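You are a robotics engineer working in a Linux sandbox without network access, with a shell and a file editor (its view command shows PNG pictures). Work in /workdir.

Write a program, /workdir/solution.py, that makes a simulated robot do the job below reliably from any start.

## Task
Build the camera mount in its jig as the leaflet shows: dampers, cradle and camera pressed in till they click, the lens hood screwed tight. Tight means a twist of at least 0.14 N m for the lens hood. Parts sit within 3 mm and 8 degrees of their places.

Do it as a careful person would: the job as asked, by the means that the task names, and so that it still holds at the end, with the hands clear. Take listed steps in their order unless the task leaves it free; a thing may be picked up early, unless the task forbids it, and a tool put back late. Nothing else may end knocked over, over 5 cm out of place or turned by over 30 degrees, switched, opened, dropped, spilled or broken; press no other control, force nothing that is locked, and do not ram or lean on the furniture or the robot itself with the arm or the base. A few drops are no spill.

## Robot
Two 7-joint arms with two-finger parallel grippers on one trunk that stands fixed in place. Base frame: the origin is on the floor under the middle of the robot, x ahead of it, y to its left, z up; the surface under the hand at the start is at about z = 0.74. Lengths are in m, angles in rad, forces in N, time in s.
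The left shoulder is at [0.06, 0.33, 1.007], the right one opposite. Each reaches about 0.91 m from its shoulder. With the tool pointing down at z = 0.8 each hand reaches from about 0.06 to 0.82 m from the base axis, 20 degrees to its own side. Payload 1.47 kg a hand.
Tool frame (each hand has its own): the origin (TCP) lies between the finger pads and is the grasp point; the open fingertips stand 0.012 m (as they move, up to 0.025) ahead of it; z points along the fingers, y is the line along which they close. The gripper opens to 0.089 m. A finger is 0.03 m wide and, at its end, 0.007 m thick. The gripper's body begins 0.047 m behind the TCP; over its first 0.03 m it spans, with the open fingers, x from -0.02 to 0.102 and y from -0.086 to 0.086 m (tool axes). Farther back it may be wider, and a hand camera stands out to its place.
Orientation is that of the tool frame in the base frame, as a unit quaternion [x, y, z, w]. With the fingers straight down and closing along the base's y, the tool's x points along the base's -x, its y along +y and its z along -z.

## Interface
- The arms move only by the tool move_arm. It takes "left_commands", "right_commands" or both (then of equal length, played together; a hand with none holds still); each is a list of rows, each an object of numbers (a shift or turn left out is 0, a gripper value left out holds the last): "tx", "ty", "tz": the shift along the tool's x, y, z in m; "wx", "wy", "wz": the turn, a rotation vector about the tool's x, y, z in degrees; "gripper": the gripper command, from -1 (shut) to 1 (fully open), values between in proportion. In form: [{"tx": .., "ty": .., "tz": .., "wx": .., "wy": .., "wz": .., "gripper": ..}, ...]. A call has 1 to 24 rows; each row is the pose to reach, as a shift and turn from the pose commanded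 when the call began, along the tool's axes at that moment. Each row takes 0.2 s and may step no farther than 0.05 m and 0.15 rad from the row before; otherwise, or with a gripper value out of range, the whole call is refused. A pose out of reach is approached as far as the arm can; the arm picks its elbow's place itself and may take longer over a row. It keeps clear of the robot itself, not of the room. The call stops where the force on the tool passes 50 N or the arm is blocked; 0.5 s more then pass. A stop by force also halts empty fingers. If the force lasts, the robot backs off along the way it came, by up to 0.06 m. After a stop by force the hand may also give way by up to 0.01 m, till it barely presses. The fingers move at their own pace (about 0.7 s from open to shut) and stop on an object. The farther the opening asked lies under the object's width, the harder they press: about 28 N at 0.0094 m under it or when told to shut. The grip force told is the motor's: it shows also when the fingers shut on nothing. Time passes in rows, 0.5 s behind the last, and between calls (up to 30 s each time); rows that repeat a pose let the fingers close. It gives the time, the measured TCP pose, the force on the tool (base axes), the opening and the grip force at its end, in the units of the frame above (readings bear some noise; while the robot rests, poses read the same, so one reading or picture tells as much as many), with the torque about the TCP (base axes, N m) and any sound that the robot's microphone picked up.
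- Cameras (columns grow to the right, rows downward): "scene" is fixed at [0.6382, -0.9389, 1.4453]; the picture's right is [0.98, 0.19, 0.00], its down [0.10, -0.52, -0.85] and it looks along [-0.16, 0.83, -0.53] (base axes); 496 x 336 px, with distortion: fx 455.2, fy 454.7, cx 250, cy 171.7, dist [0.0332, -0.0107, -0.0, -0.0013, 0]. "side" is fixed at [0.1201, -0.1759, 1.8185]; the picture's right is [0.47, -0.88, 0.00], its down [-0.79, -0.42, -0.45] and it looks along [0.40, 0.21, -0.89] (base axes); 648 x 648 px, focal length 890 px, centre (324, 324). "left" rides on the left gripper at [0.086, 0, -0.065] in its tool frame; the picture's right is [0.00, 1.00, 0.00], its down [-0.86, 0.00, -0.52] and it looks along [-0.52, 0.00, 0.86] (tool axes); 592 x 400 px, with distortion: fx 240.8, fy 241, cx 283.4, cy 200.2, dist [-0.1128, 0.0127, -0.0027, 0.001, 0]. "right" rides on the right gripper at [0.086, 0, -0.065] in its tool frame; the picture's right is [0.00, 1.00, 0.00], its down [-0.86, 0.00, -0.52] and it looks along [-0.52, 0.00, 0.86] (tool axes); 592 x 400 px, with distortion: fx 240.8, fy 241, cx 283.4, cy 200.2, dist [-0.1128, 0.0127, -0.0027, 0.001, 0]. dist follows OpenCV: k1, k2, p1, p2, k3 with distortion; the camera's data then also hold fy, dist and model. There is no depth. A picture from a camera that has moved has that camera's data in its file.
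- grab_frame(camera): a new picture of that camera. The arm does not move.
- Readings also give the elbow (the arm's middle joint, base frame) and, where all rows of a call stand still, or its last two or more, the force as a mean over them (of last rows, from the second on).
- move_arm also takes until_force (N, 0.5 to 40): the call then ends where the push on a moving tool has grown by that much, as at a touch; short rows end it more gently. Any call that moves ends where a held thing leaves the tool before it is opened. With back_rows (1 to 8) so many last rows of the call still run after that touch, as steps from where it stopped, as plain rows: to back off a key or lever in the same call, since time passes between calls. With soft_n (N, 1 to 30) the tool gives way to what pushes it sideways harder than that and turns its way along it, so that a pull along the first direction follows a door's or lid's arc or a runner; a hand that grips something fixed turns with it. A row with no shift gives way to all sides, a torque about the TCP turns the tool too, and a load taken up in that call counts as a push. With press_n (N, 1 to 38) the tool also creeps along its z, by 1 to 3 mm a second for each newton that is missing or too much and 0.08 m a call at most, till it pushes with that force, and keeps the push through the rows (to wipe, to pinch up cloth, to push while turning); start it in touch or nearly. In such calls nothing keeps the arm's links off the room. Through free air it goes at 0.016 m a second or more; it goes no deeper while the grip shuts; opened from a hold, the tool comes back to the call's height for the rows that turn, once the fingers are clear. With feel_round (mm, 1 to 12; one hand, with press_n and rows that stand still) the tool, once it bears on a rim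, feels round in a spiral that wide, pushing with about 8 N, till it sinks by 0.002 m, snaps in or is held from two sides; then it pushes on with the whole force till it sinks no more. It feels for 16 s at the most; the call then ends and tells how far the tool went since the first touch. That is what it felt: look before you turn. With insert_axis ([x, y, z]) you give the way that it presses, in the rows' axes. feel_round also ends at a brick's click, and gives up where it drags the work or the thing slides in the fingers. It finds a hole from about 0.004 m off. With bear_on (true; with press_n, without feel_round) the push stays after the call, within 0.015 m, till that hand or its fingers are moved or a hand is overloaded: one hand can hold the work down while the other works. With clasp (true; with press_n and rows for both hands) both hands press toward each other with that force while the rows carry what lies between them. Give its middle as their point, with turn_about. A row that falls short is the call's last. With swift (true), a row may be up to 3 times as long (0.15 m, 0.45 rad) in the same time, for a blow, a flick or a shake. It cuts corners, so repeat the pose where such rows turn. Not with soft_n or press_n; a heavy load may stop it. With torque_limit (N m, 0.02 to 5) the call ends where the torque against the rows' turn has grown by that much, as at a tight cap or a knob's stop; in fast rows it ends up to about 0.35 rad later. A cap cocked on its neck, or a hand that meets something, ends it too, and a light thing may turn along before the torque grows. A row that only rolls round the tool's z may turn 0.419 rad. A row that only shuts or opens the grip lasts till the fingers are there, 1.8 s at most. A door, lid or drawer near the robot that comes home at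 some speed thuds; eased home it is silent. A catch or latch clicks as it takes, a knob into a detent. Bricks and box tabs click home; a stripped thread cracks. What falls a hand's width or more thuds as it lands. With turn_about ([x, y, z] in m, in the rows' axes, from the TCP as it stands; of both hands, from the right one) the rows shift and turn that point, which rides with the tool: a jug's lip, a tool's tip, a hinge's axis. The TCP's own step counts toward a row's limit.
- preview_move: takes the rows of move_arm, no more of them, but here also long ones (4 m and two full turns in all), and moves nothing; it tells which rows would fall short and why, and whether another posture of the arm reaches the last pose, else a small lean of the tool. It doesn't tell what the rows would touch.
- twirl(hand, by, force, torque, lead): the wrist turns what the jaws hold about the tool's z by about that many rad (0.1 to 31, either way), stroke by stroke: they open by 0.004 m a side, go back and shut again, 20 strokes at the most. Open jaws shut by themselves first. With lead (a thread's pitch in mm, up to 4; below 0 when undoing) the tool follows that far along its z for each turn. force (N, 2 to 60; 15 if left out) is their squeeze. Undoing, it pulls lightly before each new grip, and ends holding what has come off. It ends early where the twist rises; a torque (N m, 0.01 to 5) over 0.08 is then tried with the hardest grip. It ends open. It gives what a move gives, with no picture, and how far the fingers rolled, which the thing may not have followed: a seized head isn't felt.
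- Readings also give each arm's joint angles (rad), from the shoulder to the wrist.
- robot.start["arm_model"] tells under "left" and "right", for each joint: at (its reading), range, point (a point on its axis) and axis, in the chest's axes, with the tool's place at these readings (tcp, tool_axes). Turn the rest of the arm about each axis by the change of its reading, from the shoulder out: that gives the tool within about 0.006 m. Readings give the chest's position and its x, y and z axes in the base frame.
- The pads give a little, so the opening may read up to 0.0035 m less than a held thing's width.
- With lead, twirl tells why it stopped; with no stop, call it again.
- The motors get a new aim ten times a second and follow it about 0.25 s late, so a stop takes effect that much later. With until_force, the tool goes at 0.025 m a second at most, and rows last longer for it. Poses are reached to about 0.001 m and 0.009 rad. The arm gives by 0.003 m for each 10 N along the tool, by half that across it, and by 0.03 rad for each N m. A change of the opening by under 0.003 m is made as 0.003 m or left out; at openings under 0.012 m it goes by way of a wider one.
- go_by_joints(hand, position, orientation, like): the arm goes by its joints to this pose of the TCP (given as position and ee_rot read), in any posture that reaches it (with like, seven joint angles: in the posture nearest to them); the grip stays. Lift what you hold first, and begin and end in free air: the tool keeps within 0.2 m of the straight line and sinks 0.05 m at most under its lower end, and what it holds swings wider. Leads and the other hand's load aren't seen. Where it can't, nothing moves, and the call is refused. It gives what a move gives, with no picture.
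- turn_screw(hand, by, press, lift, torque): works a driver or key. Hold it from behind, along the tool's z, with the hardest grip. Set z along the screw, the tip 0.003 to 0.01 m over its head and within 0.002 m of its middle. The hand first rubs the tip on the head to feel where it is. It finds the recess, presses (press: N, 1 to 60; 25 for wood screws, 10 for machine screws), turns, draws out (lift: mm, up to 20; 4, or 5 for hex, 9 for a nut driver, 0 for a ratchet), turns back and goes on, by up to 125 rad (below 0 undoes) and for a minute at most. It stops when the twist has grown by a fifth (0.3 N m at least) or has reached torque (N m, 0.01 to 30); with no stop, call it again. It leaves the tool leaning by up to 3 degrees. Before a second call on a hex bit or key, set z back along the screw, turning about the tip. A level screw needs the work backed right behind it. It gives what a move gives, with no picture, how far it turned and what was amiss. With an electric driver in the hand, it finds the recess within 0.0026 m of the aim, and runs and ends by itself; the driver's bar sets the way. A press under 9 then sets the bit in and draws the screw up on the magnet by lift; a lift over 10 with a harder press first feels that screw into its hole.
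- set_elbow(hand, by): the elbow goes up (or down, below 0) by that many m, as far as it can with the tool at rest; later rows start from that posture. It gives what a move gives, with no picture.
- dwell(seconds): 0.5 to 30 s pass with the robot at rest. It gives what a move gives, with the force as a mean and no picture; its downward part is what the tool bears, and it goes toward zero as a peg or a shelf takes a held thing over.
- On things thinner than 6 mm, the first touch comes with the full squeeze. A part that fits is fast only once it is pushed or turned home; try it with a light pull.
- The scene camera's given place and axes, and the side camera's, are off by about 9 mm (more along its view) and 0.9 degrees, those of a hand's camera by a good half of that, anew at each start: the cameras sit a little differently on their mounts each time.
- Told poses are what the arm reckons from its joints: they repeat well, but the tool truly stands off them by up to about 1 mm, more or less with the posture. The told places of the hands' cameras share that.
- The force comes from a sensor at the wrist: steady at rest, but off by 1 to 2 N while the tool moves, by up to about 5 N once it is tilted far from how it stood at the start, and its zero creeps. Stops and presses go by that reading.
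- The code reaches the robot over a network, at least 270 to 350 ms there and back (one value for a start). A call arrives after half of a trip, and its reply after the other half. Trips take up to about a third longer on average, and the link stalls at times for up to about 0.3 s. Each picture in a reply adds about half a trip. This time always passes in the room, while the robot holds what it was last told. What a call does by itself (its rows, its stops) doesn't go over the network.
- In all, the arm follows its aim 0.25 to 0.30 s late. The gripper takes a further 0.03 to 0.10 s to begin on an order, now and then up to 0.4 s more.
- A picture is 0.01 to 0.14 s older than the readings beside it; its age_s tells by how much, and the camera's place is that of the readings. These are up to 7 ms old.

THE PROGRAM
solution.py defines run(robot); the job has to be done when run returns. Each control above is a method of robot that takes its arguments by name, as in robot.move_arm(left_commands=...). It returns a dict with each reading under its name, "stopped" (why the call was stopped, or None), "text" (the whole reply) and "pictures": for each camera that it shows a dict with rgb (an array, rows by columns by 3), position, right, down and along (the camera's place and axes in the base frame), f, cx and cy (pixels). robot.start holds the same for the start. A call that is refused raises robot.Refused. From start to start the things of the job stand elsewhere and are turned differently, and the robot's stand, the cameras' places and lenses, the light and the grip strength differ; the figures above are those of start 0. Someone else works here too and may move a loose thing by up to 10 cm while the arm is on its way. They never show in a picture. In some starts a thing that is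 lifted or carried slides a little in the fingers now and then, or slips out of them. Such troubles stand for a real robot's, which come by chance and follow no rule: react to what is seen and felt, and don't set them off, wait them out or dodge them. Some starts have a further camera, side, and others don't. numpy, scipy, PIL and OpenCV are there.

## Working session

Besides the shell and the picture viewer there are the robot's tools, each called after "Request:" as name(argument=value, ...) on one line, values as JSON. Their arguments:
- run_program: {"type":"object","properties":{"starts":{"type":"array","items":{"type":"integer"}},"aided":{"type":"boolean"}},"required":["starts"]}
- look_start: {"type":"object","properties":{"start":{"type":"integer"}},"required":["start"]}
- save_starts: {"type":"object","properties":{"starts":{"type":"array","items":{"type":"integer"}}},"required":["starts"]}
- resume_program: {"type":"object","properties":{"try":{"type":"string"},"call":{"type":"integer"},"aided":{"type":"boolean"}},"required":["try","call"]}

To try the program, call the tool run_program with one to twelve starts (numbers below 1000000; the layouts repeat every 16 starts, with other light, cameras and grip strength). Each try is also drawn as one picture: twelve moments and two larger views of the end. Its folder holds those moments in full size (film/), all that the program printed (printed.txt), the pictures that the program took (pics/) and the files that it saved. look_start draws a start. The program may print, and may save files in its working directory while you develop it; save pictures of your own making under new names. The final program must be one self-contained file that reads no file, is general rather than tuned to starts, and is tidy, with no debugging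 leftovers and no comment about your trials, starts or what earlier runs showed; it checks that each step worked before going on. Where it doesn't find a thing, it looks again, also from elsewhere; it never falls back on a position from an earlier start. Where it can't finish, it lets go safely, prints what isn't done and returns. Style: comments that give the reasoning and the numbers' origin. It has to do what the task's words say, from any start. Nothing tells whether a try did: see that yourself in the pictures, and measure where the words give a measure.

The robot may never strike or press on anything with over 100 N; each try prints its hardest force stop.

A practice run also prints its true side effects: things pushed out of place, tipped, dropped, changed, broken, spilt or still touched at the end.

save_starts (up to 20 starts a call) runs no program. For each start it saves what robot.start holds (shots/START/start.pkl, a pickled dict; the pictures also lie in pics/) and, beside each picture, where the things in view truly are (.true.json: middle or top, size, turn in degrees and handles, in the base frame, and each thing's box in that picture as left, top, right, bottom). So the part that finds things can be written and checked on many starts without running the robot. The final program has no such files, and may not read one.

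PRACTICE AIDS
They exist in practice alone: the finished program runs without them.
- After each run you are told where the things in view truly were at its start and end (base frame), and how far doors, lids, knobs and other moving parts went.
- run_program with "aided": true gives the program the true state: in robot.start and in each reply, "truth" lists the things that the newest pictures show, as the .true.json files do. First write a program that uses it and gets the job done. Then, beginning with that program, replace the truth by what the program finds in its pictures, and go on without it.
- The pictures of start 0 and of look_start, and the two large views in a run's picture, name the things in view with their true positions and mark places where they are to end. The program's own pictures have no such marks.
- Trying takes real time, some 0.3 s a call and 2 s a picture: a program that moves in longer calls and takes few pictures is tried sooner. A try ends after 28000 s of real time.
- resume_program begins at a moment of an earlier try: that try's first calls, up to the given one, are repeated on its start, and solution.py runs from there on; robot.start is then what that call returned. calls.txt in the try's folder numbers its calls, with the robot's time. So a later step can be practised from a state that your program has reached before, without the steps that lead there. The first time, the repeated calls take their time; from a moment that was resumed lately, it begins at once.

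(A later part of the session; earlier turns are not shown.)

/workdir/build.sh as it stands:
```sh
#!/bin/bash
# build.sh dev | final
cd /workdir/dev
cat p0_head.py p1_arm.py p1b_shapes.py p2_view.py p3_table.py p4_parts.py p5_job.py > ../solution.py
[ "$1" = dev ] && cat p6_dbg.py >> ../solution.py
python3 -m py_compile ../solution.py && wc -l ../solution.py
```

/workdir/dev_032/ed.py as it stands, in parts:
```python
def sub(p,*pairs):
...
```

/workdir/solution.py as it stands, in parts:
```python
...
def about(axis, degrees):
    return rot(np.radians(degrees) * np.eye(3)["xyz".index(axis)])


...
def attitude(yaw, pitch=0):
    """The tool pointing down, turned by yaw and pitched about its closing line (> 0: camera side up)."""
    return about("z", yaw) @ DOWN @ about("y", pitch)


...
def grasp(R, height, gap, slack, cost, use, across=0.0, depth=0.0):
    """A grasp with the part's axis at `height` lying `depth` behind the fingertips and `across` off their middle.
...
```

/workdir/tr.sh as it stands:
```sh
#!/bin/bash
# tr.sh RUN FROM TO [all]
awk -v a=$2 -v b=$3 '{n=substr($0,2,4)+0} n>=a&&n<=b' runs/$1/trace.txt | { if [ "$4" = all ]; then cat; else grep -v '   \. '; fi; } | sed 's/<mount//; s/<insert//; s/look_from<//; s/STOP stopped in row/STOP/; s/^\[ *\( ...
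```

Request:
run_program(starts=[0,1,4], aided=true)

```text
start 0: the program ran to its end; ended at 336 s after 165 calls; force stops 0; side effects: none; picture: runs/057_start0/film.png
truly, at the start (base frame, m): rubber damper middle [0.655, 0.236, 0.76], turned 63.0 degrees; rubber damper middle [0.431, 0.067, 0.76], turned 152.0 degrees; rubber damper middle [0.742, 0.134, 0.76], turned 13.0 degrees; rubber damper middle [0.529, 0.206, 0.76], turned 10.0 degrees; camera cradle middle [0.561, -0.197, 0.747], turned -65.0 degrees; mapping camera middle [0.672, -0.07, 0.766], turned 32.0 degrees; lens hood middle [0.463, 0.139, 0.749], turned -135.0 degrees; damper holder middle [0.565, 0.295, 0.747], turned -90.0 degrees; hanger plate middle [0.58, 0.09, 0.764], turned -90.0 degrees; cradle rest middle [0.55, -0.1, 0.747], turned -90.0 degrees
truly, at the end (base frame, m): rubber damper middle [0.655, 0.236, 0.76], turned 63.0 degrees; rubber damper middle [0.431, 0.067, 0.76], turned 152.0 degrees; rubber damper middle [0.742, 0.134, 0.76], turned 13.0 degrees; rubber damper middle [0.529, 0.206, 0.76], turned 10.0 degrees; camera cradle middle [0.561, -0.197, 0.747], turned -65.0 degrees; mapping camera middle [0.371, -0.036, 0.76], turned 178.0 degrees; lens hood middle [0.463, 0.139, 0.749], turned -135.0 degrees; cradle rest middle [0.55, -0.1, 0.747], turned -90.0 degrees; hanger plate middle [0.58, 0.09, 0.764], turned -90.0 degrees
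[57] Setback: the camera is not where it was
[97] Setback: the fingers missed the camera
[114] Setback: the fingers missed the camera
[134] Setback: the fingers missed the camera
[143] Setback: no loose camera was where it had been seen
[165] sim 336 s, cpu 41 s, 48 views

start 1: the program ran to its end; ended at 333 s after 160 calls; force stops 0; side effects: none; picture: runs/057_start1/film.png
truly, at the start (base frame, m): rubber damper middle [0.668, 0.106, 0.76], turned 142.0 degrees; rubber damper middle [0.706, 0.193, 0.76], turned 47.0 degrees; rubber damper middle [0.367, 0.21, 0.76], turned -129.0 degrees; rubber damper middle [0.469, 0.148, 0.76], turned 90.0 degrees; camera cradle middle [0.411, -0.064, 0.747], turned 31.0 degrees; mapping camera middle [0.635, -0.043, 0.766], turned 118.0 degrees; lens hood middle [0.442, 0.082, 0.749], turned -61.0 degrees; damper holder middle [0.565, 0.295, 0.747], turned -90.0 degrees; hanger plate middle [0.58, 0.09, 0.764], turned -90.0 degrees; cradle rest middle [0.55, -0.1, 0.747], turned -90.0 degrees
truly, at the end (base frame, m): rubber damper middle [0.668, 0.106, 0.76], turned 142.0 degrees; rubber damper middle [0.706, 0.193, 0.76], turned 47.0 degrees; rubber damper middle [0.367, 0.21, 0.76], turned -129.0 degrees; rubber damper middle [0.469, 0.148, 0.76], turned 90.0 degrees; camera cradle middle [0.411, -0.064, 0.747], turned 31.0 degrees; mapping camera middle [0.389, -0.2, 0.766], turned 180.0 degrees; lens hood middle [0.442, 0.082, 0.749], turned -61.0 degrees; cradle rest middle [0.55, -0.1, 0.747], turned -90.0 degrees; hanger plate middle [0.58, 0.09, 0.764], turned -90.0 degrees
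[87] Setback: the fingers missed the camera
[104] Setback: the fingers missed the camera
[122] Setback: the fingers missed the camera
[153] leaned 4 6
[160] sim 332 s, cpu 38 s, 40 views

start 4: the program ran to its end; ended at 236 s after 114 calls; force stops 0; side effects: none; picture: runs/057_start4/film.png
truly, at the start (base frame, m): rubber damper middle [0.743, 0.3, 0.76], turned 115.0 degrees; rubber damper middle [0.44, 0.162, 0.76], turned 83.0 degrees; rubber damper middle [0.759, 0.397, 0.76], turned -15.0 degrees; rubber damper middle [0.524, 0.126, 0.76], turned -16.0 degrees; camera cradle middle [0.655, -0.262, 0.747], turned 99.0 degrees; mapping camera middle [0.801, -0.187, 0.766], turned 159.0 degrees; lens hood middle [0.728, 0.083, 0.749], turned 7.0 degrees; cradle rest middle [0.6, -0.1, 0.747], turned -90.0 degrees; hanger plate middle [0.63, 0.09, 0.764], turned -90.0 degrees
truly, at the end (base frame, m): rubber damper middle [0.743, 0.3, 0.76], turned 115.0 degrees; rubber damper middle [0.44, 0.162, 0.76], turned 83.0 degrees; rubber damper middle [0.759, 0.397, 0.76], turned -15.0 degrees; rubber damper middle [0.524, 0.126, 0.76], turned -16.0 degrees; camera cradle middle [0.655, -0.262, 0.747], turned 99.0 degrees; mapping camera middle [0.738, -0.122, 0.766], turned 158.0 degrees; lens hood middle [0.728, 0.083, 0.749], turned 7.0 degrees; cradle rest middle [0.6, -0.1, 0.747], turned -90.0 degrees; hanger plate middle [0.63, 0.09, 0.764], turned -90.0 degrees; mount leaflet middle [0.928, 0.085, 0.873], turned -99.0 degrees; damper holder middle [0.615, 0.295, 0.747], turned -90.0 degrees
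[56] Setback: the camera is not where it was
[87] Setback: the right arm was stopped (stopped in row 3 (right hand): the held thi
[114] sim 235 s, cpu 33 s, 39 views
```

```bash
cd /workdir && ./tr.sh 057_start0 76 165 | grep -v view | cut -c1-200; ./tr.sh 057_start0 90 98 all | cut -c1-200; echo; ./tr.sh 057_start1 66 160 | grep -v view| cut -c1-200;  ./tr.sh 057_start1 82 88 all | cut -c1-200; echo; ./tr.sh 057_start4 56 114 | grep -v view | cut -c1-200
```

```text
81 LAID camera
90 FOUND camera at [389.2 -40.2 760.8] tilt 90.0 ERR [-0.8 -0.2 0.8] truetilt 90 yaw -0.4
90 LEANING 1 25.0
90 PICK right camera grasp 98 shift cost 31.0 roll 48 lean 15
93 fit sight share 0.96 moved [0. -0.2 -0. ] turn [0. 0. 0.6] plate at [389.2 -40.4 760.8] tilt 90.0 ERR [-190.8 -130.4 -5.2] truetilt 0 yaw -89.8
96 fit sight share 0.83 moved [0. -0.1 -0. ] turn [-0. -0. -0.1] plate at [389.2 -40.5 760.8] tilt 90.0 ERR [-190.8 -130.5 -5.2] truetilt 0 yaw -89.9
97 >>> Setback: the fingers missed the camera 
106 FOUND camera at [389.8 -40.1 760. ] tilt 90.0 ERR [-1.2 -0.1 0. ] truetilt 90 yaw -0.8
106 LEANING 2 35.0
106 PICK right camera grasp 100 shift cost 42.9 roll 48 lean 25
109 fit sight share 0.98 moved [0.3 -0.5 0. ] turn [0. -0. 1.7] plate at [390.1 -40.6 760. ] tilt 90.0 ERR [-189.9 -130.6 -6. ] truetilt 0 yaw -89.1
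112 fit sight share 0.82 moved [-0.2 -0.7 0. ] turn [0. -0. -0.8] plate at [389.9 -41.3 760. ] tilt 90.0 ERR [-190.1 -131.3 -6. ] truetilt 0 yaw -90.0
114 >>> Setback: the fingers missed the camera 
124 FOUND camera at [381.9 -38.2 760.2] tilt 90.0 ERR [-1.1 -0.2 0.2] truetilt 90 yaw 0.5
124 LEANING 3 35.0
124 PICK right camera grasp 100 shift cost 43.0 roll 47 lean 25
128 fit sight share 0.98 moved [-0.2 -0.6 -0. ] turn [0. -0. 0.2] plate at [381.6 -38.8 760.2] tilt 90.0 ERR [-198.4 -128.8 -5.8] truetilt 0 yaw 89.7
132 fit sight share 0.87 moved [0.1 -0.5 -0. ] turn [-0. 0. -0.9] plate at [381.7 -39.3 760.2] tilt 90.0 ERR [-198.3 -129.3 -5.8] truetilt 0 yaw 88.8
134 >>> Setback: the fingers missed the camera 
143 >>> Setback: no loose camera was where it had been seen 
165 STOCK level 740.3 {'damper': [[528.0, 206.0, 762.0], [431.0, 67.0, 762.0], [653.0, 236.0, 762.0], [741.0, 134.0, 762.0]], 'cradle': [[560.0, -196.0, 745.0]], 'camera': [[3
90 view 27 peek<find<_lean
90 FOUND camera at [389.2 -40.2 760.8] tilt 90.0 ERR [-0.8 -0.2 0.8] truetilt 90 yaw -0.4
90 LEANING 1 25.0
90 PICK right camera grasp 98 shift cost 31.0 roll 48 lean 15
91 . r line<travel<close_in<pick<_lean p[407.3 -31.7 832.9] F[-0.5 0.4 -0.3] Tz0.02 g88.8 q3 0.99 q7 -0.69 
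92 . r grip<close_in<pick<_lean p[407. -31.6 832.9] F[-0.5 0.3 -0.2] Tz0.01 g80.1 q3 0.99 q7 -0.69 
93 view 28 sight<close_in<pick<_lean
93 fit sight share 0.96 moved [0. -0.2 -0. ] turn [0. 0. 0.6] plate at [389.2 -40.4 760.8] tilt 90.0 ERR [-190.8 -130.4 -5.2] truetilt 0 yaw -89.8
94 . r line<settle<close_in<pick<_lean p[407. -31.7 828.4] F[-0.4 0.3 -0.2] Tz0.01 g80.1 q3 0.98 q7 -0.69 
95 . r nudge<feel<close_in<pick<_lean p[394.6 -31.6 780.9] F[-0.3 0.3 -0. ] Tz0.02 g80.1 q3 0.91 q7 -0.65 
96 view 29 sight<close_in<pick<_lean
96 fit sight share 0.83 moved [0. -0.1 -0. ] turn [-0. -0. -0.1] plate at [389.2 -40.5 760.8] tilt 90.0 ERR [-190.8 -130.5 -5.2] truetilt 0 yaw -89.9
97 . r grip<seize<pick<_lean p[394.8 -31.6 781.2] F[-0.3 0.2 0.2] Tz0.01 g62.4 q3 0.91 q7 -0.65 
97 >>> Setback: the fingers missed the camera 
98 . r recover p[394.8 -31.6 781.2] F[-0.3 0.1 -0. ] Tz0.01 g62.4 q3 0.91 q7 -0.65 

67 LAID camera
78 FOUND camera at [349.3 20.7 769.1] tilt 90.0 ERR [0.3 0.7 0.1] truetilt 90 yaw -47.2
78 LEANING 1 25.0
78 PICK left camera grasp 24 shift cost 31.2 roll -34 lean 15
81 fit sight share 0.96 moved [0.3 -0.3 -0. ] turn [0. 0. 0.4] plate at [349.6 20.4 769.1] tilt 90.0 ERR [-230.4 -69.6 3.1] truetilt 0 yaw -40.4
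84 fit sight share 0.78 moved [0.1 0. -0. ] turn [-0. -0. 0.4] plate at [349.7 20.4 769.1] tilt 90.0 ERR [-230.3 -69.6 3.1] truetilt 0 yaw -27.4
87 >>> Setback: the fingers missed the camera 
95 FOUND camera at [349.9 20.3 769. ] tilt 90.0 ERR [-0.1 0.3 0. ] truetilt 90 yaw 49.9
95 LEANING 2 35.0
95 PICK left camera grasp 26 shift cost 43.1 roll -34 lean 25
98 fit sight share 0.96 moved [0.1 -0.5 -0. ] turn [-0. 0. 0.3] plate at [350. 19.8 769. ] tilt 90.0 ERR [-230. -70.2 3. ] truetilt 0 yaw 41.8
102 fit sight share 0.90 moved [0.4 0. -0. ] turn [-0. -0. 0.3] plate at [350.5 19.8 769. ] tilt 90.0 ERR [-229.5 -70.2 3. ] truetilt 0 yaw 55.6
104 >>> Setback: the fingers missed the camera 
112 FOUND camera at [353.2 19.9 769.1] tilt 90.0 ERR [0.2 -0.1 0.1] truetilt 90 yaw 44.0
112 LEANING 3 35.0
112 PICK left camera grasp 26 shift cost 43.1 roll -33 lean 25
115 fit sight share 0.97 moved [0.6 -0.3 -0. ] turn [-0. 0. 0.4] plate at [353.8 19.6 769.1] tilt 90.0 ERR [-226.2 -70.4 3.1] truetilt 0 yaw 36.2
119 fit sight share 0.90 moved [-0.1 -0.1 -0. ] turn [-0. -0. 0.1] plate at [353.7 19.5 769.1] tilt 90.0 ERR [-226.3 -70.5 3.1] truetilt 0 yaw 55.0
122 >>> Setback: the fingers missed the camera 
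130 FOUND camera at [356.5 19.3 769.4] tilt 90.0 ERR [0.5 0.3 0.4] truetilt 90 yaw 45.3
130 LEANING 4 6.333333333333333
130 PICK right camera grasp 8 fit cost 11.6 roll 55 lean 52
138 fit sight share 0.91 moved [-0.2 -0.1 0. ] turn [0. -0. -0.3] plate at [356.3 19.2 769.4] tilt 90.0 ERR [-223.7 -70.8 3.4] truetilt 0 yaw 62.0
142 fit sight share 0.92 moved [-0.8 -0.3 0. ] turn [-0. -0. 0.] plate at [355.5 18.9 769.4] tilt 90.0 ERR [-224.5 -71.1 3.4] truetilt 0 yaw 56.2
145 SETDOWN right camera grasp 8 fit cost 8.2 roll -21 lean 38 [390. -200. 765.8]
153 >>> leaned 4 6 NoneType: None
160 FOUND camera at [389. -198.9 766.6] tilt 0.0 ERR [0. 1.1 0.6] truetilt 0 yaw -0.2
82 . l line<settle<close_in<pick<_lean p[366. 33. 838.3] F[0.1 0.1 0.4] Tz0.0 g62.0 q3 0.51 q7 -0.79 
83 . l nudge<feel<close_in<pick<_lean p[354.7 30. 791.8] F[0.3 0.1 0.3] Tz0.01 g62.0 q3 0.51 q7 -0.76 
84 view 25 sight<close_in<pick<_lean
84 fit sight share 0.78 moved [0.1 0. -0. ] turn [-0. -0. 0.4] plate at [349.7 20.4 769.1] tilt 90.0 ERR [-230.3 -69.6 3.1] truetilt 0 yaw -27.4
85 . l line<settle<close_in<pick<_lean p[353.2 30.7 791.8] F[0.1 0. 0. ] Tz0.0 g62.0 q3 0.50 q7 -0.74 
86 . l line<settle<close_in<pick<_lean p[354.6 30. 791.6] F[0. -0.1 0.2] Tz0.0 g62.0 q3 0.50 q7 -0.74 
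87 . l grip<seize<pick<_lean p[355.2 29.3 794.9] F[-0.9 -0.8 4.9] Tz-0.02 g43.5 q3 0.50 q7 -0.75 
87 >>> Setback: the fingers missed the camera 
88 . l recover p[355.3 29.4 794.9] F[-0.7 -1.5 5.9] Tz-0.04 g43.5 q3 0.50 q7 -0.75 

56 fit sight share 0.03 moved [2. 3.3 0. ] turn [0. 0. -0.2] camera at [804.5 -184.3 766.5] tilt 0.0 ERR [47.5 -57.3 0.5] truetilt 0 yaw 1.5
56 >>> Setback: the camera is not where it was 
75 FOUND camera at [758. -127.9 766.9] tilt 0.0 ERR [1. -0.9 0.9] truetilt 0 yaw -0.4
75 PICK right camera grasp 8 fit cost 17.9 roll 140 lean 38
81 fit sight share 0.62 moved [-0.2 0.7 -0. ] turn [-0. -0. -0.2] camera at [757.9 -127.1 766.9] tilt 0.0 ERR [0.9 -0.1 0.9] truetilt 0 yaw -0.6
84 fit sight share 0.34 moved [0.8 0.1 0. ] turn [0. 0. 0.8] camera at [758.7 -127. 766.9] tilt 0.0 ERR [1.7 -0. 0.9] truetilt 0 yaw 0.2
86 SETDOWN right camera grasp 8 fit cost 9.0 roll 39 lean 52 [470. 40. 769.1]
87 >>> Setback: the right arm was stopped (stopped in row 3 (right hand): the held thing left the tool; the commanded pose is now the measured one) 
110 STOCK level 740.3 {'damper': [[524.0, 128.0, 763.0], [441.0, 163.0, 764.0], [757.0, 395.0, 766.0], [742.0, 300.0, 764.0]], 'cradle': [[654.0, -261.0, 742.0]], 'camera': [[
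114 FOUND camera at [739.3 -122.5 767.1] tilt 0.0 ERR [1.3 -0.5 1.1] truetilt 0 yaw -0.4
```

```bash
cd /workdir/dev && cat ed.py && python3 - <<'EOF'
from ed import sub
sub('p4_parts',
('''# A hand that leans toward one finger reaches farther; the part tips into line as the fingers shut.
LEANS = (0, 15, -15, 25, -25)


def side_grasps(height, *ways, leans=(0,)):
    """Grasps from above on a part that has fallen on its side, for (yaw, gap) pairs."""
    return [grasp(attitude(yaw, side * (90 + tilt)) @ about("x", lean), height, gap, 14 + abs(lean) / 2,
                  10 + abs(tilt) / 10 + abs(lean), "shift", 0, 8 - abs(lean) / 2)
            for yaw, gap in ways for side in (1, -1) for tilt in (0, 20, -20, 38, 60) for lean in leans]
''','''def side_grasps(height, *ways):
    """Grasps from above on a part that has fallen on its side, for (yaw, gap) pairs."""
    return [grasp(attitude(yaw, side * (90 + tilt)), height, gap, 14, 10 + abs(tilt) / 10, "shift", 0, 8)
            for yaw, gap in ways for side in (1, -1) for tilt in (0, 20, -20, 38, 60)]
'''),
('side_grasps(-9, (0, 40), (90, 58), leans=LEANS)','side_grasps(-9, (0, 40), (90, 58))'),
('''# Upturned, it is held by one end of its flange, which leaves the middle to the other hand.
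''','''# Upturned, it is held by one end of its flange, which leaves the middle to the other hand.
# Wedged in between other things, it is pinched by one wall, to lay it in the open first.
'''),
('''# leaves no room for a finger at its rim; it is held by its two faces, to lay it in the open first.
''','''# leaves no room for a finger at its rim; it is held by its two faces, to lay it in the open first.
# For that the hand may lean toward one finger: the light hood tips into line as they shut.
'''),
('for lean in LEANS for across','for lean in (0, 15, -15, 25, -25) for across'),
)
EOF
cd /workdir && ./build.sh final; awk 'length>120' solution.py; grep -n LEANS solution.py; diff final_046.py solution.py; md5sum solution.py
```

```text
def sub(p,*pairs):
    p='/workdir/dev/'+p+'.py'; s=open(p).read()
    for a,b in pairs:
        if isinstance(a,tuple):
            i=s.index(a[0]); j=s.index(a[1],i) if a[1] else len(s); s=s[:i]+b+s[j:]
        else:
            assert a in s,(p,a); s=s.replace(a,b)
    open(p,'w').write(s)
1782 ../solution.py
166a167,171
>     def empty(self):
>         """Whether the fingers have shut on nothing; the thinnest thing that they take reads 2 mm."""
>         return self.gap < 1 * MM
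> 
>     @property
772c777
< def foot_grasps(yaw, height, gap, offsets=(0,)):
---
> def foot_grasps(yaw, height, gap):
774,776c779,792
<     middle = [grasp(attitude(yaw, 180 + pitch), height - corner_drop(pitch), gap, 14, abs(pitch) / 5, "pass")
<               for pitch in (0, 15, -15, 30, -30)]
<     return [replace(each, tool=shifted(each.tool, [x * MM, 0, 0])) for each in middle for x in offsets]
---
>     return [grasp(attitude(yaw, 180 + pitch), height - corner_drop(pitch), gap, 14, abs(pitch) / 5, "pass")
>             for pitch in (0, 15, -15, 30, -30)]
> 
> 
> def off_middle(grasps, x, y=0):
>     """The same grasps that far (mm) off the part's middle, to either side."""
>     return [replace(each, tool=shifted(each.tool, [side * x * MM, side * y * MM, 0]))
>             for each in grasps for side in (1, -1)]
> 
> 
> def wall_grasps(yaw):
>     """Grasps on a wall of the cradle's pocket, which is 2.7 mm thick; they need next to no room beside it."""
>     return [grasp(attitude(yaw, pitch), -1.5 + corner_drop(pitch), 2.7, 12, 12 + abs(pitch) / 10, "shift")
>             for pitch in (0, 20, -20, 40, -40)]
833a850
> # Wedged in between other things, it is pinched by one wall, to lay it in the open first.
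837c854,855
<                  + foot_grasps(0, 2, 57.1, (37, -37)))
---
>                  + off_middle(foot_grasps(0, 2, 57.1), 37)
>                  + off_middle(wall_grasps(90), 30.7) + off_middle(wall_grasps(0), 0, 21.7))
842c860,862
< # The hood is held with the fingertips 3.5 mm over the table.
---
> # The hood is held with the fingertips 3.5 mm over the table.  One that has rolled against something
> # leaves no room for a finger at its rim; it is held by its two faces, to lay it in the open first.
> # For that the hand may lean toward one finger: the light hood tips into line as they shut.
845c865,868
<                + side_grasps(0, (0, 39.6)) + foot_grasps(0, 5.5, 40.4))
---
>                + side_grasps(0, (0, 39.6)) + foot_grasps(0, 5.5, 40.4)
>                + [grasp(attitude(0, 90) @ about("z", side * 90) @ about("x", lean), 0, 17.5, 14,
>                         20 + abs(lean) / 3 + abs(across) / 5, "shift", across, -8)
>                   for side in (1, -1) for lean in (0, 15, -15, 25, -25) for across in (0, 16, -16)])
1416c1439
<         if abs(arm.gap - grasp.gap) > 2.5 * MM:
---
>         if abs(arm.gap - grasp.gap) > 2.5 * MM or arm.empty:
1654c1677
<         elif not (self.shift(kind, P, endings) or kind is DAMPERS and self.drag(P)):
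---
>         elif not (self.shift(kind, P, endings) or self.shift(kind, P) or kind is DAMPERS and self.drag(P)):
1706c1729
<                 if arm.load and arm.gap < 3 * MM:
---
>                 if arm.load and arm.empty:
5fce23d402d2e0457ccf41b5c3fedbc8  solution.py
```

```bash
cd /workdir && cat dev/p0_head.py dev/p1_arm.py dev/p1b_shapes.py
```

```text
"""Build the mapping-camera mount in its jig: four dampers, cradle, camera, lens hood.

Each hand camera is first calibrated on the hanger plate.  Every part is then found by
colour and shape, measured by fitting its model to close pictures, gripped with a grasp
that is checked for reach and clearance, measured again in the hand, and pressed home
(or screwed tight) under force control.  Lengths are in m, forces in N, angles in degrees
unless they are joint angles; poses are 4 x 4 matrices in the base frame.
"""
import functools
import itertools
from dataclasses import dataclass, replace

import cv2
import numpy as np
from scipy import ndimage
from scipy.spatial.transform import Rotation

MM = 0.001
UP = np.array([0.0, 0.0, 1.0])
SIDE = {"left": 1, "right": -1}
OTHER = {"left": "right", "right": "left"}


class Setback(Exception):
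    """A step went wrong in a way that looking again and retrying may mend."""


# ---------------------------------------------------------------- poses

def pose(position=(0, 0, 0), rotation=np.eye(3)):
    T = np.eye(4)
    T[:3, :3], T[:3, 3] = rotation, position
    return T


def inv(T):
    return pose(-T[:3, :3].T @ T[:3, 3], T[:3, :3].T)


def apply(T, points):
    return np.asarray(points) @ T[:3, :3].T + T[:3, 3]


def moved(T, pieces):
    return [apply(T, piece) for piece in pieces]


def shifted(T, by):
    return pose(T[:3, 3] + by, T[:3, :3])


def unit(v):
    return v / np.maximum(np.linalg.norm(v, axis=-1, keepdims=True), 1e-12)


def rot(vector):
    """Rotation matrix of a rotation vector in rad."""
    return cv2.Rodrigues(np.array(vector, float))[0]


def rotvec(R):
    return Rotation.from_matrix(R).as_rotvec()


def about(axis, degrees):
    return rot(np.radians(degrees) * np.eye(3)["xyz".index(axis)])


def swing(a, b):
    """The least rotation that takes the unit vector a to b."""
    axis = np.cross(a, b)
    if np.linalg.norm(axis) < 1e-9:
        axis = np.cross(a, np.eye(3)[np.argmin(np.abs(a))])
    return rot(unit(axis) * np.arccos(np.clip(a @ b, -1, 1)))


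def angle(a, b):
    return np.degrees(np.arccos(np.clip(unit(a) @ unit(b), -1, 1)))


def near(A, B, distance, degrees):
    miss = inv(A) @ B
    return np.linalg.norm(miss[:3, 3]) < distance and np.linalg.norm(rotvec(miss[:3, :3])) < np.radians(degrees)


def wrap(degrees, period=360):
    return (degrees + period / 2) % period - period / 2


DOWN = np.diag([-1.0, 1.0, -1.0])   # fingers down, closing along y, hand camera toward the robot


def attitude(yaw, pitch=0):
    """The tool pointing down, turned by yaw and pitched about its closing line (> 0: camera side up)."""
    return about("z", yaw) @ DOWN @ about("y", pitch)


def yaw_and_lean(R):
    """Split a tool orientation into a yaw and the lean (rotation vector) that rides with it."""
    level = swing(R[:, 2], -UP) @ R @ DOWN
    yaw = np.degrees(np.arctan2(level[1, 0], level[0, 0]))
    return yaw, rotvec(about("z", -yaw) @ R @ DOWN)


def between(A, B, turn, s):
    """The pose a share s of the way from A to B, with the yaw changing by `turn` in all."""
    (yaw, lean_a), (_, lean_b) = yaw_and_lean(A[:3, :3]), yaw_and_lean(B[:3, :3])
    R = about("z", yaw + s * turn) @ rot(lean_a + s * (lean_b - lean_a)) @ DOWN
    return pose(A[:3, 3] + s * (B[:3, 3] - A[:3, 3]), R)


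# ---------------------------------------------------------------- the arms

FULL_GAP = 0.0888                       # what the open fingers read


def fingertip(gap):
    """How far the fingertips stand ahead of the TCP: 12 mm open, 25 mm at most.

    They swing on links 55 mm long, which stand parallel to the tool at a gap of 18 mm.
    """
    return np.sqrt(0.055 ** 2 - (gap / 2 - 0.009) ** 2) - 0.030


def camera_pose(picture):
    axes = np.array([picture[key] for key in ("right", "down", "along")]).T
    return pose(picture["position"], Rotation.from_matrix(axes).as_matrix())


class Arm:
    """One arm: its kinematics, its readings and its moves."""

    def __init__(self, robot, name):
        self.robot, self.name, self.side = robot, name, SIDE[name]
        self.reply = robot.start
        model, chest = robot.start["arm_model"][name], np.array(robot.start["chest position"])
        self.q0 = np.array(model["at"])
        self.points = np.array(model["point"]) + chest
        self.axes = unit(np.array(model["axis"]))
        self.tool0 = pose(model["tcp"] + chest, Rotation.from_matrix(np.array(model["tool_axes"]).T).as_matrix())
        self.shoulder = self.points[0]
        self.clicked = self.popped = False      # whether a part was heard to click in, or to pop out
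        self.told_mount = inv(self.tool) @ camera_pose(robot.start["pictures"][name])
        self.mount = self.told_mount    # the camera's place on the hand, till it is calibrated
        self.table_colour = None
        self.parked = False
        self.load = None                # the part in the fingers

    # -- readings

    def read(self, key):
        return np.array(self.reply[f"{self.name}_{key}"], float)

    @property
    def tool(self):
        return pose(self.read("position"), Rotation.from_quat(self.read("ee_rot")).as_matrix())

    @property
    def joints(self):
        return self.read("joint angles")

    @property
    def gap(self):
        return float(self.read("finger_gap"))

    @property
    def empty(self):
        """Whether the fingers have shut on nothing; the thinnest thing that they take reads 2 mm."""
        return self.gap < 1 * MM

    @property
    def force(self):
        return self.read("mean force" if f"{self.name}_mean force" in self.reply else "wrist_force")

    # -- kinematics

    def forward(self, q):
        """The tool's pose and each joint's point and axis at the joint angles q."""
        R, t = np.eye(3), np.zeros(3)
        points, axes = np.empty((7, 3)), np.empty((7, 3))
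        for i, change in enumerate(q - self.q0):
            points[i], axes[i] = R @ self.points[i] + t, R @ self.axes[i]
            R = R @ rot(self.axes[i] * change)
            t = points[i] - R @ self.points[i]
        return pose(t, R) @ self.tool0, points, axes

    def jacobian(self, q):
        T, points, axes = self.forward(q)
        return T, np.vstack([np.cross(axes, T[:3, 3] - points).T, axes.T])

    def bearing(self, T):
        return np.degrees(np.arctan2(T[1, 3] - self.shoulder[1], T[0, 3] - self.shoulder[0]))

    def roll(self, T):
        """How far the hand is turned from having its camera on the far side, where joint 7 reads 0."""
        return wrap(yaw_and_lean(T[:3, :3])[0] - self.bearing(T) - 180)

    def stretch(self, T):
        """From the shoulder to the wrist, which lies 0.247 behind the TCP; the straight arm has 0.724."""
        return np.linalg.norm(T[:3, 3] - 0.247 * T[:3, 2] - self.shoulder)

    def strain(self, T):
        """A cost: 1 for each 90 degrees of roll, 15 mm near full stretch or 10 degrees across the chest."""
        return (abs(self.roll(T)) / 90 + max(0, self.stretch(T) - 0.68) / 0.015
                + max(0, -self.side * self.bearing(T) - 35) / 10)

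    def posture(self, T):
        """Joint angles that reach T with the elbow straight up (joint 3 at 0), or None.

        The bounds keep 7 mm short of the stretched arm (joint 4), away from the straight
        wrist (joint 6) and 0.2 rad inside the roll's range: at that limit the arm would
        swing its elbow far round, toward the robot itself.
        """
        if self.stretch(T) > 0.72:
            return None
        q = np.r_[-self.side * np.radians(self.bearing(T)), 0.5, 0, 1.6, 0, 1.1, self.side * np.radians(self.roll(T))]
        free = [0, 1, 3, 4, 5, 6]
        for _ in range(25):
            now, J = self.jacobian(q)
            miss = np.r_[T[:3, 3] - now[:3, 3], rotvec(T[:3, :3] @ now[:3, :3].T)]
            if np.abs(miss).max() < 2e-4:
                q[6] = (q[6] + np.pi) % (2 * np.pi) - np.pi
                easy = 0.65 < q[3] < 2.75 and abs(q[4]) < 1.9 and 0.35 < q[5] < 2.7 and abs(q[6]) < 2.85
                return q if easy else None
            J = J[:, free]
            step = np.linalg.solve(J.T @ J + 1e-5 * np.eye(6), J.T @ miss)
            q[free] += step / max(1, np.abs(step).max() / 0.4)
        return None

    def turn_between(self, A, roll, B):
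        """The change of yaw from A (reached with joint 7 at `roll`) to B that stays within its range."""
        q = self.posture(B)
        change = wrap(yaw_and_lean(B[:3, :3])[0] - yaw_and_lean(A[:3, :3])[0])
        if q is None:
            return change
        wanted = self.side * np.degrees(q[6] - roll) + self.bearing(B) - self.bearing(A)
        return wanted + wrap(change - wanted)

    def viewpoint(self, target, yaw, pitch, distance, above, aside=0.0):
        """The tool pose that puts a target `distance` from the camera, `above` (degrees) and `aside` off its axis."""
        R = attitude(yaw, pitch)
        return pose(target - R @ apply(self.mount, about("x", above) @ [aside, 0, distance]), R)

    # -- moves

    def call(self, control, **arguments):
        self.reply = getattr(self.robot, control)(**arguments)
        self.parked = False
        self.clicked |= "snap" in str(self.reply.get("heard"))
        self.popped |= "pop" in str(self.reply.get("heard"))
        return self.reply["stopped"]

    def unhindered(self, stopped, expected=None):
        """Any stop but the expected one is a setback: a bump, or a part that left the fingers."""
        if stopped and not (expected and expected in stopped):
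            raise Setback(f"the {self.name} arm was stopped ({stopped})")

    def rows(self, steps, **options):
        """Play poses that are given relative to the commanded pose; returns why the call stopped."""
        rows = [dict(zip(("tx", "ty", "tz", "wx", "wy", "wz"),
                         map(float, np.r_[S[:3, 3], np.degrees(rotvec(S[:3, :3]))]))) for S in steps]
        return self.call("move_arm", **{self.name + "_commands": rows}, **options)

    def nudge(self, by, step=2 * MM, **options):
        """Shift the commanded pose (base axes), whatever load bends the arm at the moment."""
        by = self.tool[:3, :3].T @ by
        n = int(np.clip(np.ceil(np.linalg.norm(by) / step), 1, 22))
        return self.rows([pose(by * min(i / n, 1)) for i in range(1, n + 3)], **options)

    def feel(self, by, step=2 * MM):
        """Shift slowly and stop at a touch (3.5 N: the moving sensor errs by 2); tells whether there was one."""
        stopped = self.nudge(by, step, until_force=3.5)
        self.unhindered(stopped, "as was asked")
        return bool(stopped)

    def line(self, goal, step=0.035):
        """Go straight to a pose through free air, easing in and out.

        An arm that starts out bent by a load misses by that bend, so it may take a second go.
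        """
        for _ in range(2):
            start = origin = self.tool
            turn = self.turn_between(start, self.joints[6], goal)
            lean = np.linalg.norm(yaw_and_lean(goal[:3, :3])[1] - yaw_and_lean(start[:3, :3])[1])
            # Rows may step 0.05 m and 0.15 rad; a call holds 24 rows and here stays under half a turn.
            n = 1 + int(max(np.linalg.norm(goal[:3, 3] - start[:3, 3]) / step, (abs(np.radians(turn)) + lean) / 0.14))
            shares = np.cumsum(np.r_[0.5, np.ones(n - 1), 0.5]) / n
            for part in np.array_split(shares, len(shares) // 21 + 1):
                path = [between(start, goal, turn, s) for s in part]
                self.unhindered(self.rows([inv(origin) @ T for T in path]))
                origin = path[-1]
            if near(self.tool, goal, 6 * MM, 3.5):
                return
        raise Setback(f"the {self.name} arm fell short of its goal")

    def settle(self, goal):
        """Make up a small miss.  The joints move in steps worth about 1 mm, so less than 0.7 mm is let be."""
        for _ in range(2):
            if not near(self.tool, goal, 0.7 * MM, 0.6):
                self.line(goal, 0.01)

    def grip(self, gap):
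        """Open to that gap; 0 shuts with the full squeeze."""
        command = float(np.clip(2 * gap / FULL_GAP - 1, -1, 1))
        self.call("move_arm", **{self.name + "_commands": [{"gripper": command}]})

    def by_joints(self, goal):
        """Go to a pose and into the easy posture for it, whatever posture the arm has drifted into."""
        self.unhindered(self.call("go_by_joints", hand=self.name, position=goal[:3, 3].tolist(),
                                  orientation=Rotation.from_matrix(goal[:3, :3]).as_quat().tolist(),
                                  like=self.posture(goal).tolist()))

    def lift_elbow(self):
        """The arm picks its elbow's place itself, and lets it sink bit by bit as the hand rolls to and fro.

        Joint 3 tells how far it has swung to the side; it is put back up from 65 degrees on.
        """
        if abs(np.sin(self.joints[2])) > 0.9:
            self.call("set_elbow", hand=self.name, by=0.2)

    def look(self):
        """A picture, with the tool's pose at that moment; the camera's place follows from the calibration."""
        picture = self.robot.grab_frame(camera=self.name)["pictures"][self.name]
        return View(picture, self, camera_pose(picture) @ inv(self.told_mount))


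# ---------------------------------------------------------------- shapes
# A solid is a list of convex pieces, each given by its corner points.  The sizes (in mm
# here) are measured from pictures; a part's frame has its origin in its middle, z up.

def block(xs, corners):
    return np.array([(x, y, z) for x in xs for y, z in corners]) * MM


def prism(outline, low, high):
    return np.vstack([np.c_[outline, np.full(len(outline), z)] for z in (low, high)]) * MM


def slab(length, width, low, high, corner=0.0):
    turn = np.radians([q * 90 + a for q in range(4) for a in (np.linspace(0, 90, 6) if corner else [45])])
    way = np.c_[np.cos(turn), np.sin(turn)]
    signs = np.repeat([[1, 1], [-1, 1], [-1, -1], [1, -1]], len(turn) // 4, axis=0)
    return prism(signs * [length / 2 - corner, width / 2 - corner] + corner * way, low, high)


def lathed(*profile):
    """A round piece from (radius, height) pairs."""
    turn = np.arange(32) * np.pi / 16
    return np.vstack([np.c_[r * np.cos(turn), r * np.sin(turn), np.full(32, z)] for r, z in profile]) * MM


BALL, COLLAR = -2.5, 7                  # heights of a damper's ball and of its upper collar's top
DAMPER = [lathed((3.2, -20), (3.2, -12)), lathed((7.3, -12), (7.3, -10)),
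          lathed(*[(9.2 * np.cos(a), BALL + 9.5 * np.sin(a)) for a in np.linspace(-0.8, 0.8, 7)]),
          lathed((7.3, 5), (7.3, COLLAR)), lathed((3.5, COLLAR), (3.5, 14.5), (2, 19.5))]
CRADLE = [slab(108, 58, -6.5, -3.5, 7), slab(64, 46, -3.5, 6.5)]
BODY, BODY_TOP = [slab(57.6, 39.6, -26, 8)], [slab(57.6, 39.6, 7.9, 8)]
BARREL, NOSE, LENS = [lathed((17.3, 8), (17.3, 22))], [lathed((15, 22), (15, 26))], [lathed((12.4, 26))]
HOOD = [lathed((19.3, -9), (20.3, 9))]  # its shaded foot shows a little narrower than it is
PLATE = [slab(122, 78, -4, 0, 9)]       # its frame lies on its top face
CLAMPS = [slab(72, 100, -20, 2), slab(144, 56, -20, 2)]     # where the jig hides the plate's edge
JIG = CLAMPS + [slab(123, 79, -20, 0, 9), slab(171, 117, -26, -19.5)]       # with the plate in it
PLATE_HEIGHT = 25.5 * MM
# The leaflet is a tent; its frame lies in the middle of its front foot, x pointing back.
LEAFLET = [np.array([(x, y, z) for y in (-210, 210) for x, z in ((0, 0), (128, 265), (189, 0))]) * MM]


def leaflet_steps(swell):
    """The leaflet as a stair of boxes, `swell` mm larger all round."""
    return [block((z * 128 / 265 - swell, 189 + swell), list(itertools.product((-210 - swell, 210 + swell),
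                                                                               (0, z + 10 + swell))))
            for z in range(0, 265, 10)]


def fingers(gap, swell=0.0):
    """Both fingers with their links in the tool frame, tips first, `swell` mm larger all round."""
    tip, half = fingertip(gap) / MM, gap / 2 / MM
    return [block((-15 - swell, 15 + swell),
                  [(side * (half + y), tip + z) for y, z in ((-swell, front + swell), (a + swell, front + swell),
                                                              (b + swell, back), (-swell, back))])
            for front, back, a, b in ((0, -18, 7.3, 7.3), (-18, -41, 8.2, 8.2), (-41, -52, 15, 20), (-52, -72, 27, 42))
            for side in (-1, 1)]


# Behind the fingers: the linkage's root, the body with the wrist, the hand camera and its arm.
HAND = [block(xs, [(y, z) for y in (-half, half) for z in zs])
        for xs, half, zs in (((-20, 20), 62, (-58, -85)), ((-40, 40), 62, (-85, -160)), ((-62, 45), 45, (-140, -260)),
                             ((62, 109), 22, (-45, -95)), ((40, 109), 14, (-95, -175)))]


def skin(pieces, spacing):
    """Points all over the boxes that bound the pieces."""
    points = []
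    for piece in pieces:
        ticks = [np.linspace(a, b, int((b - a) / spacing) + 2) for a, b in zip(piece.min(0), piece.max(0))]
        grid = np.stack(np.meshgrid(*ticks, indexing="ij"), -1)
        shell = np.ones(grid.shape[:3], bool)
        shell[1:-1, 1:-1, 1:-1] = False
        points.append(grid[shell])
    return np.vstack(points)


@functools.lru_cache
def hand_skin(gap_mm):
    return np.vstack([skin(fingers(gap_mm * MM), 4 * MM), skin(HAND, 9 * MM)])
```

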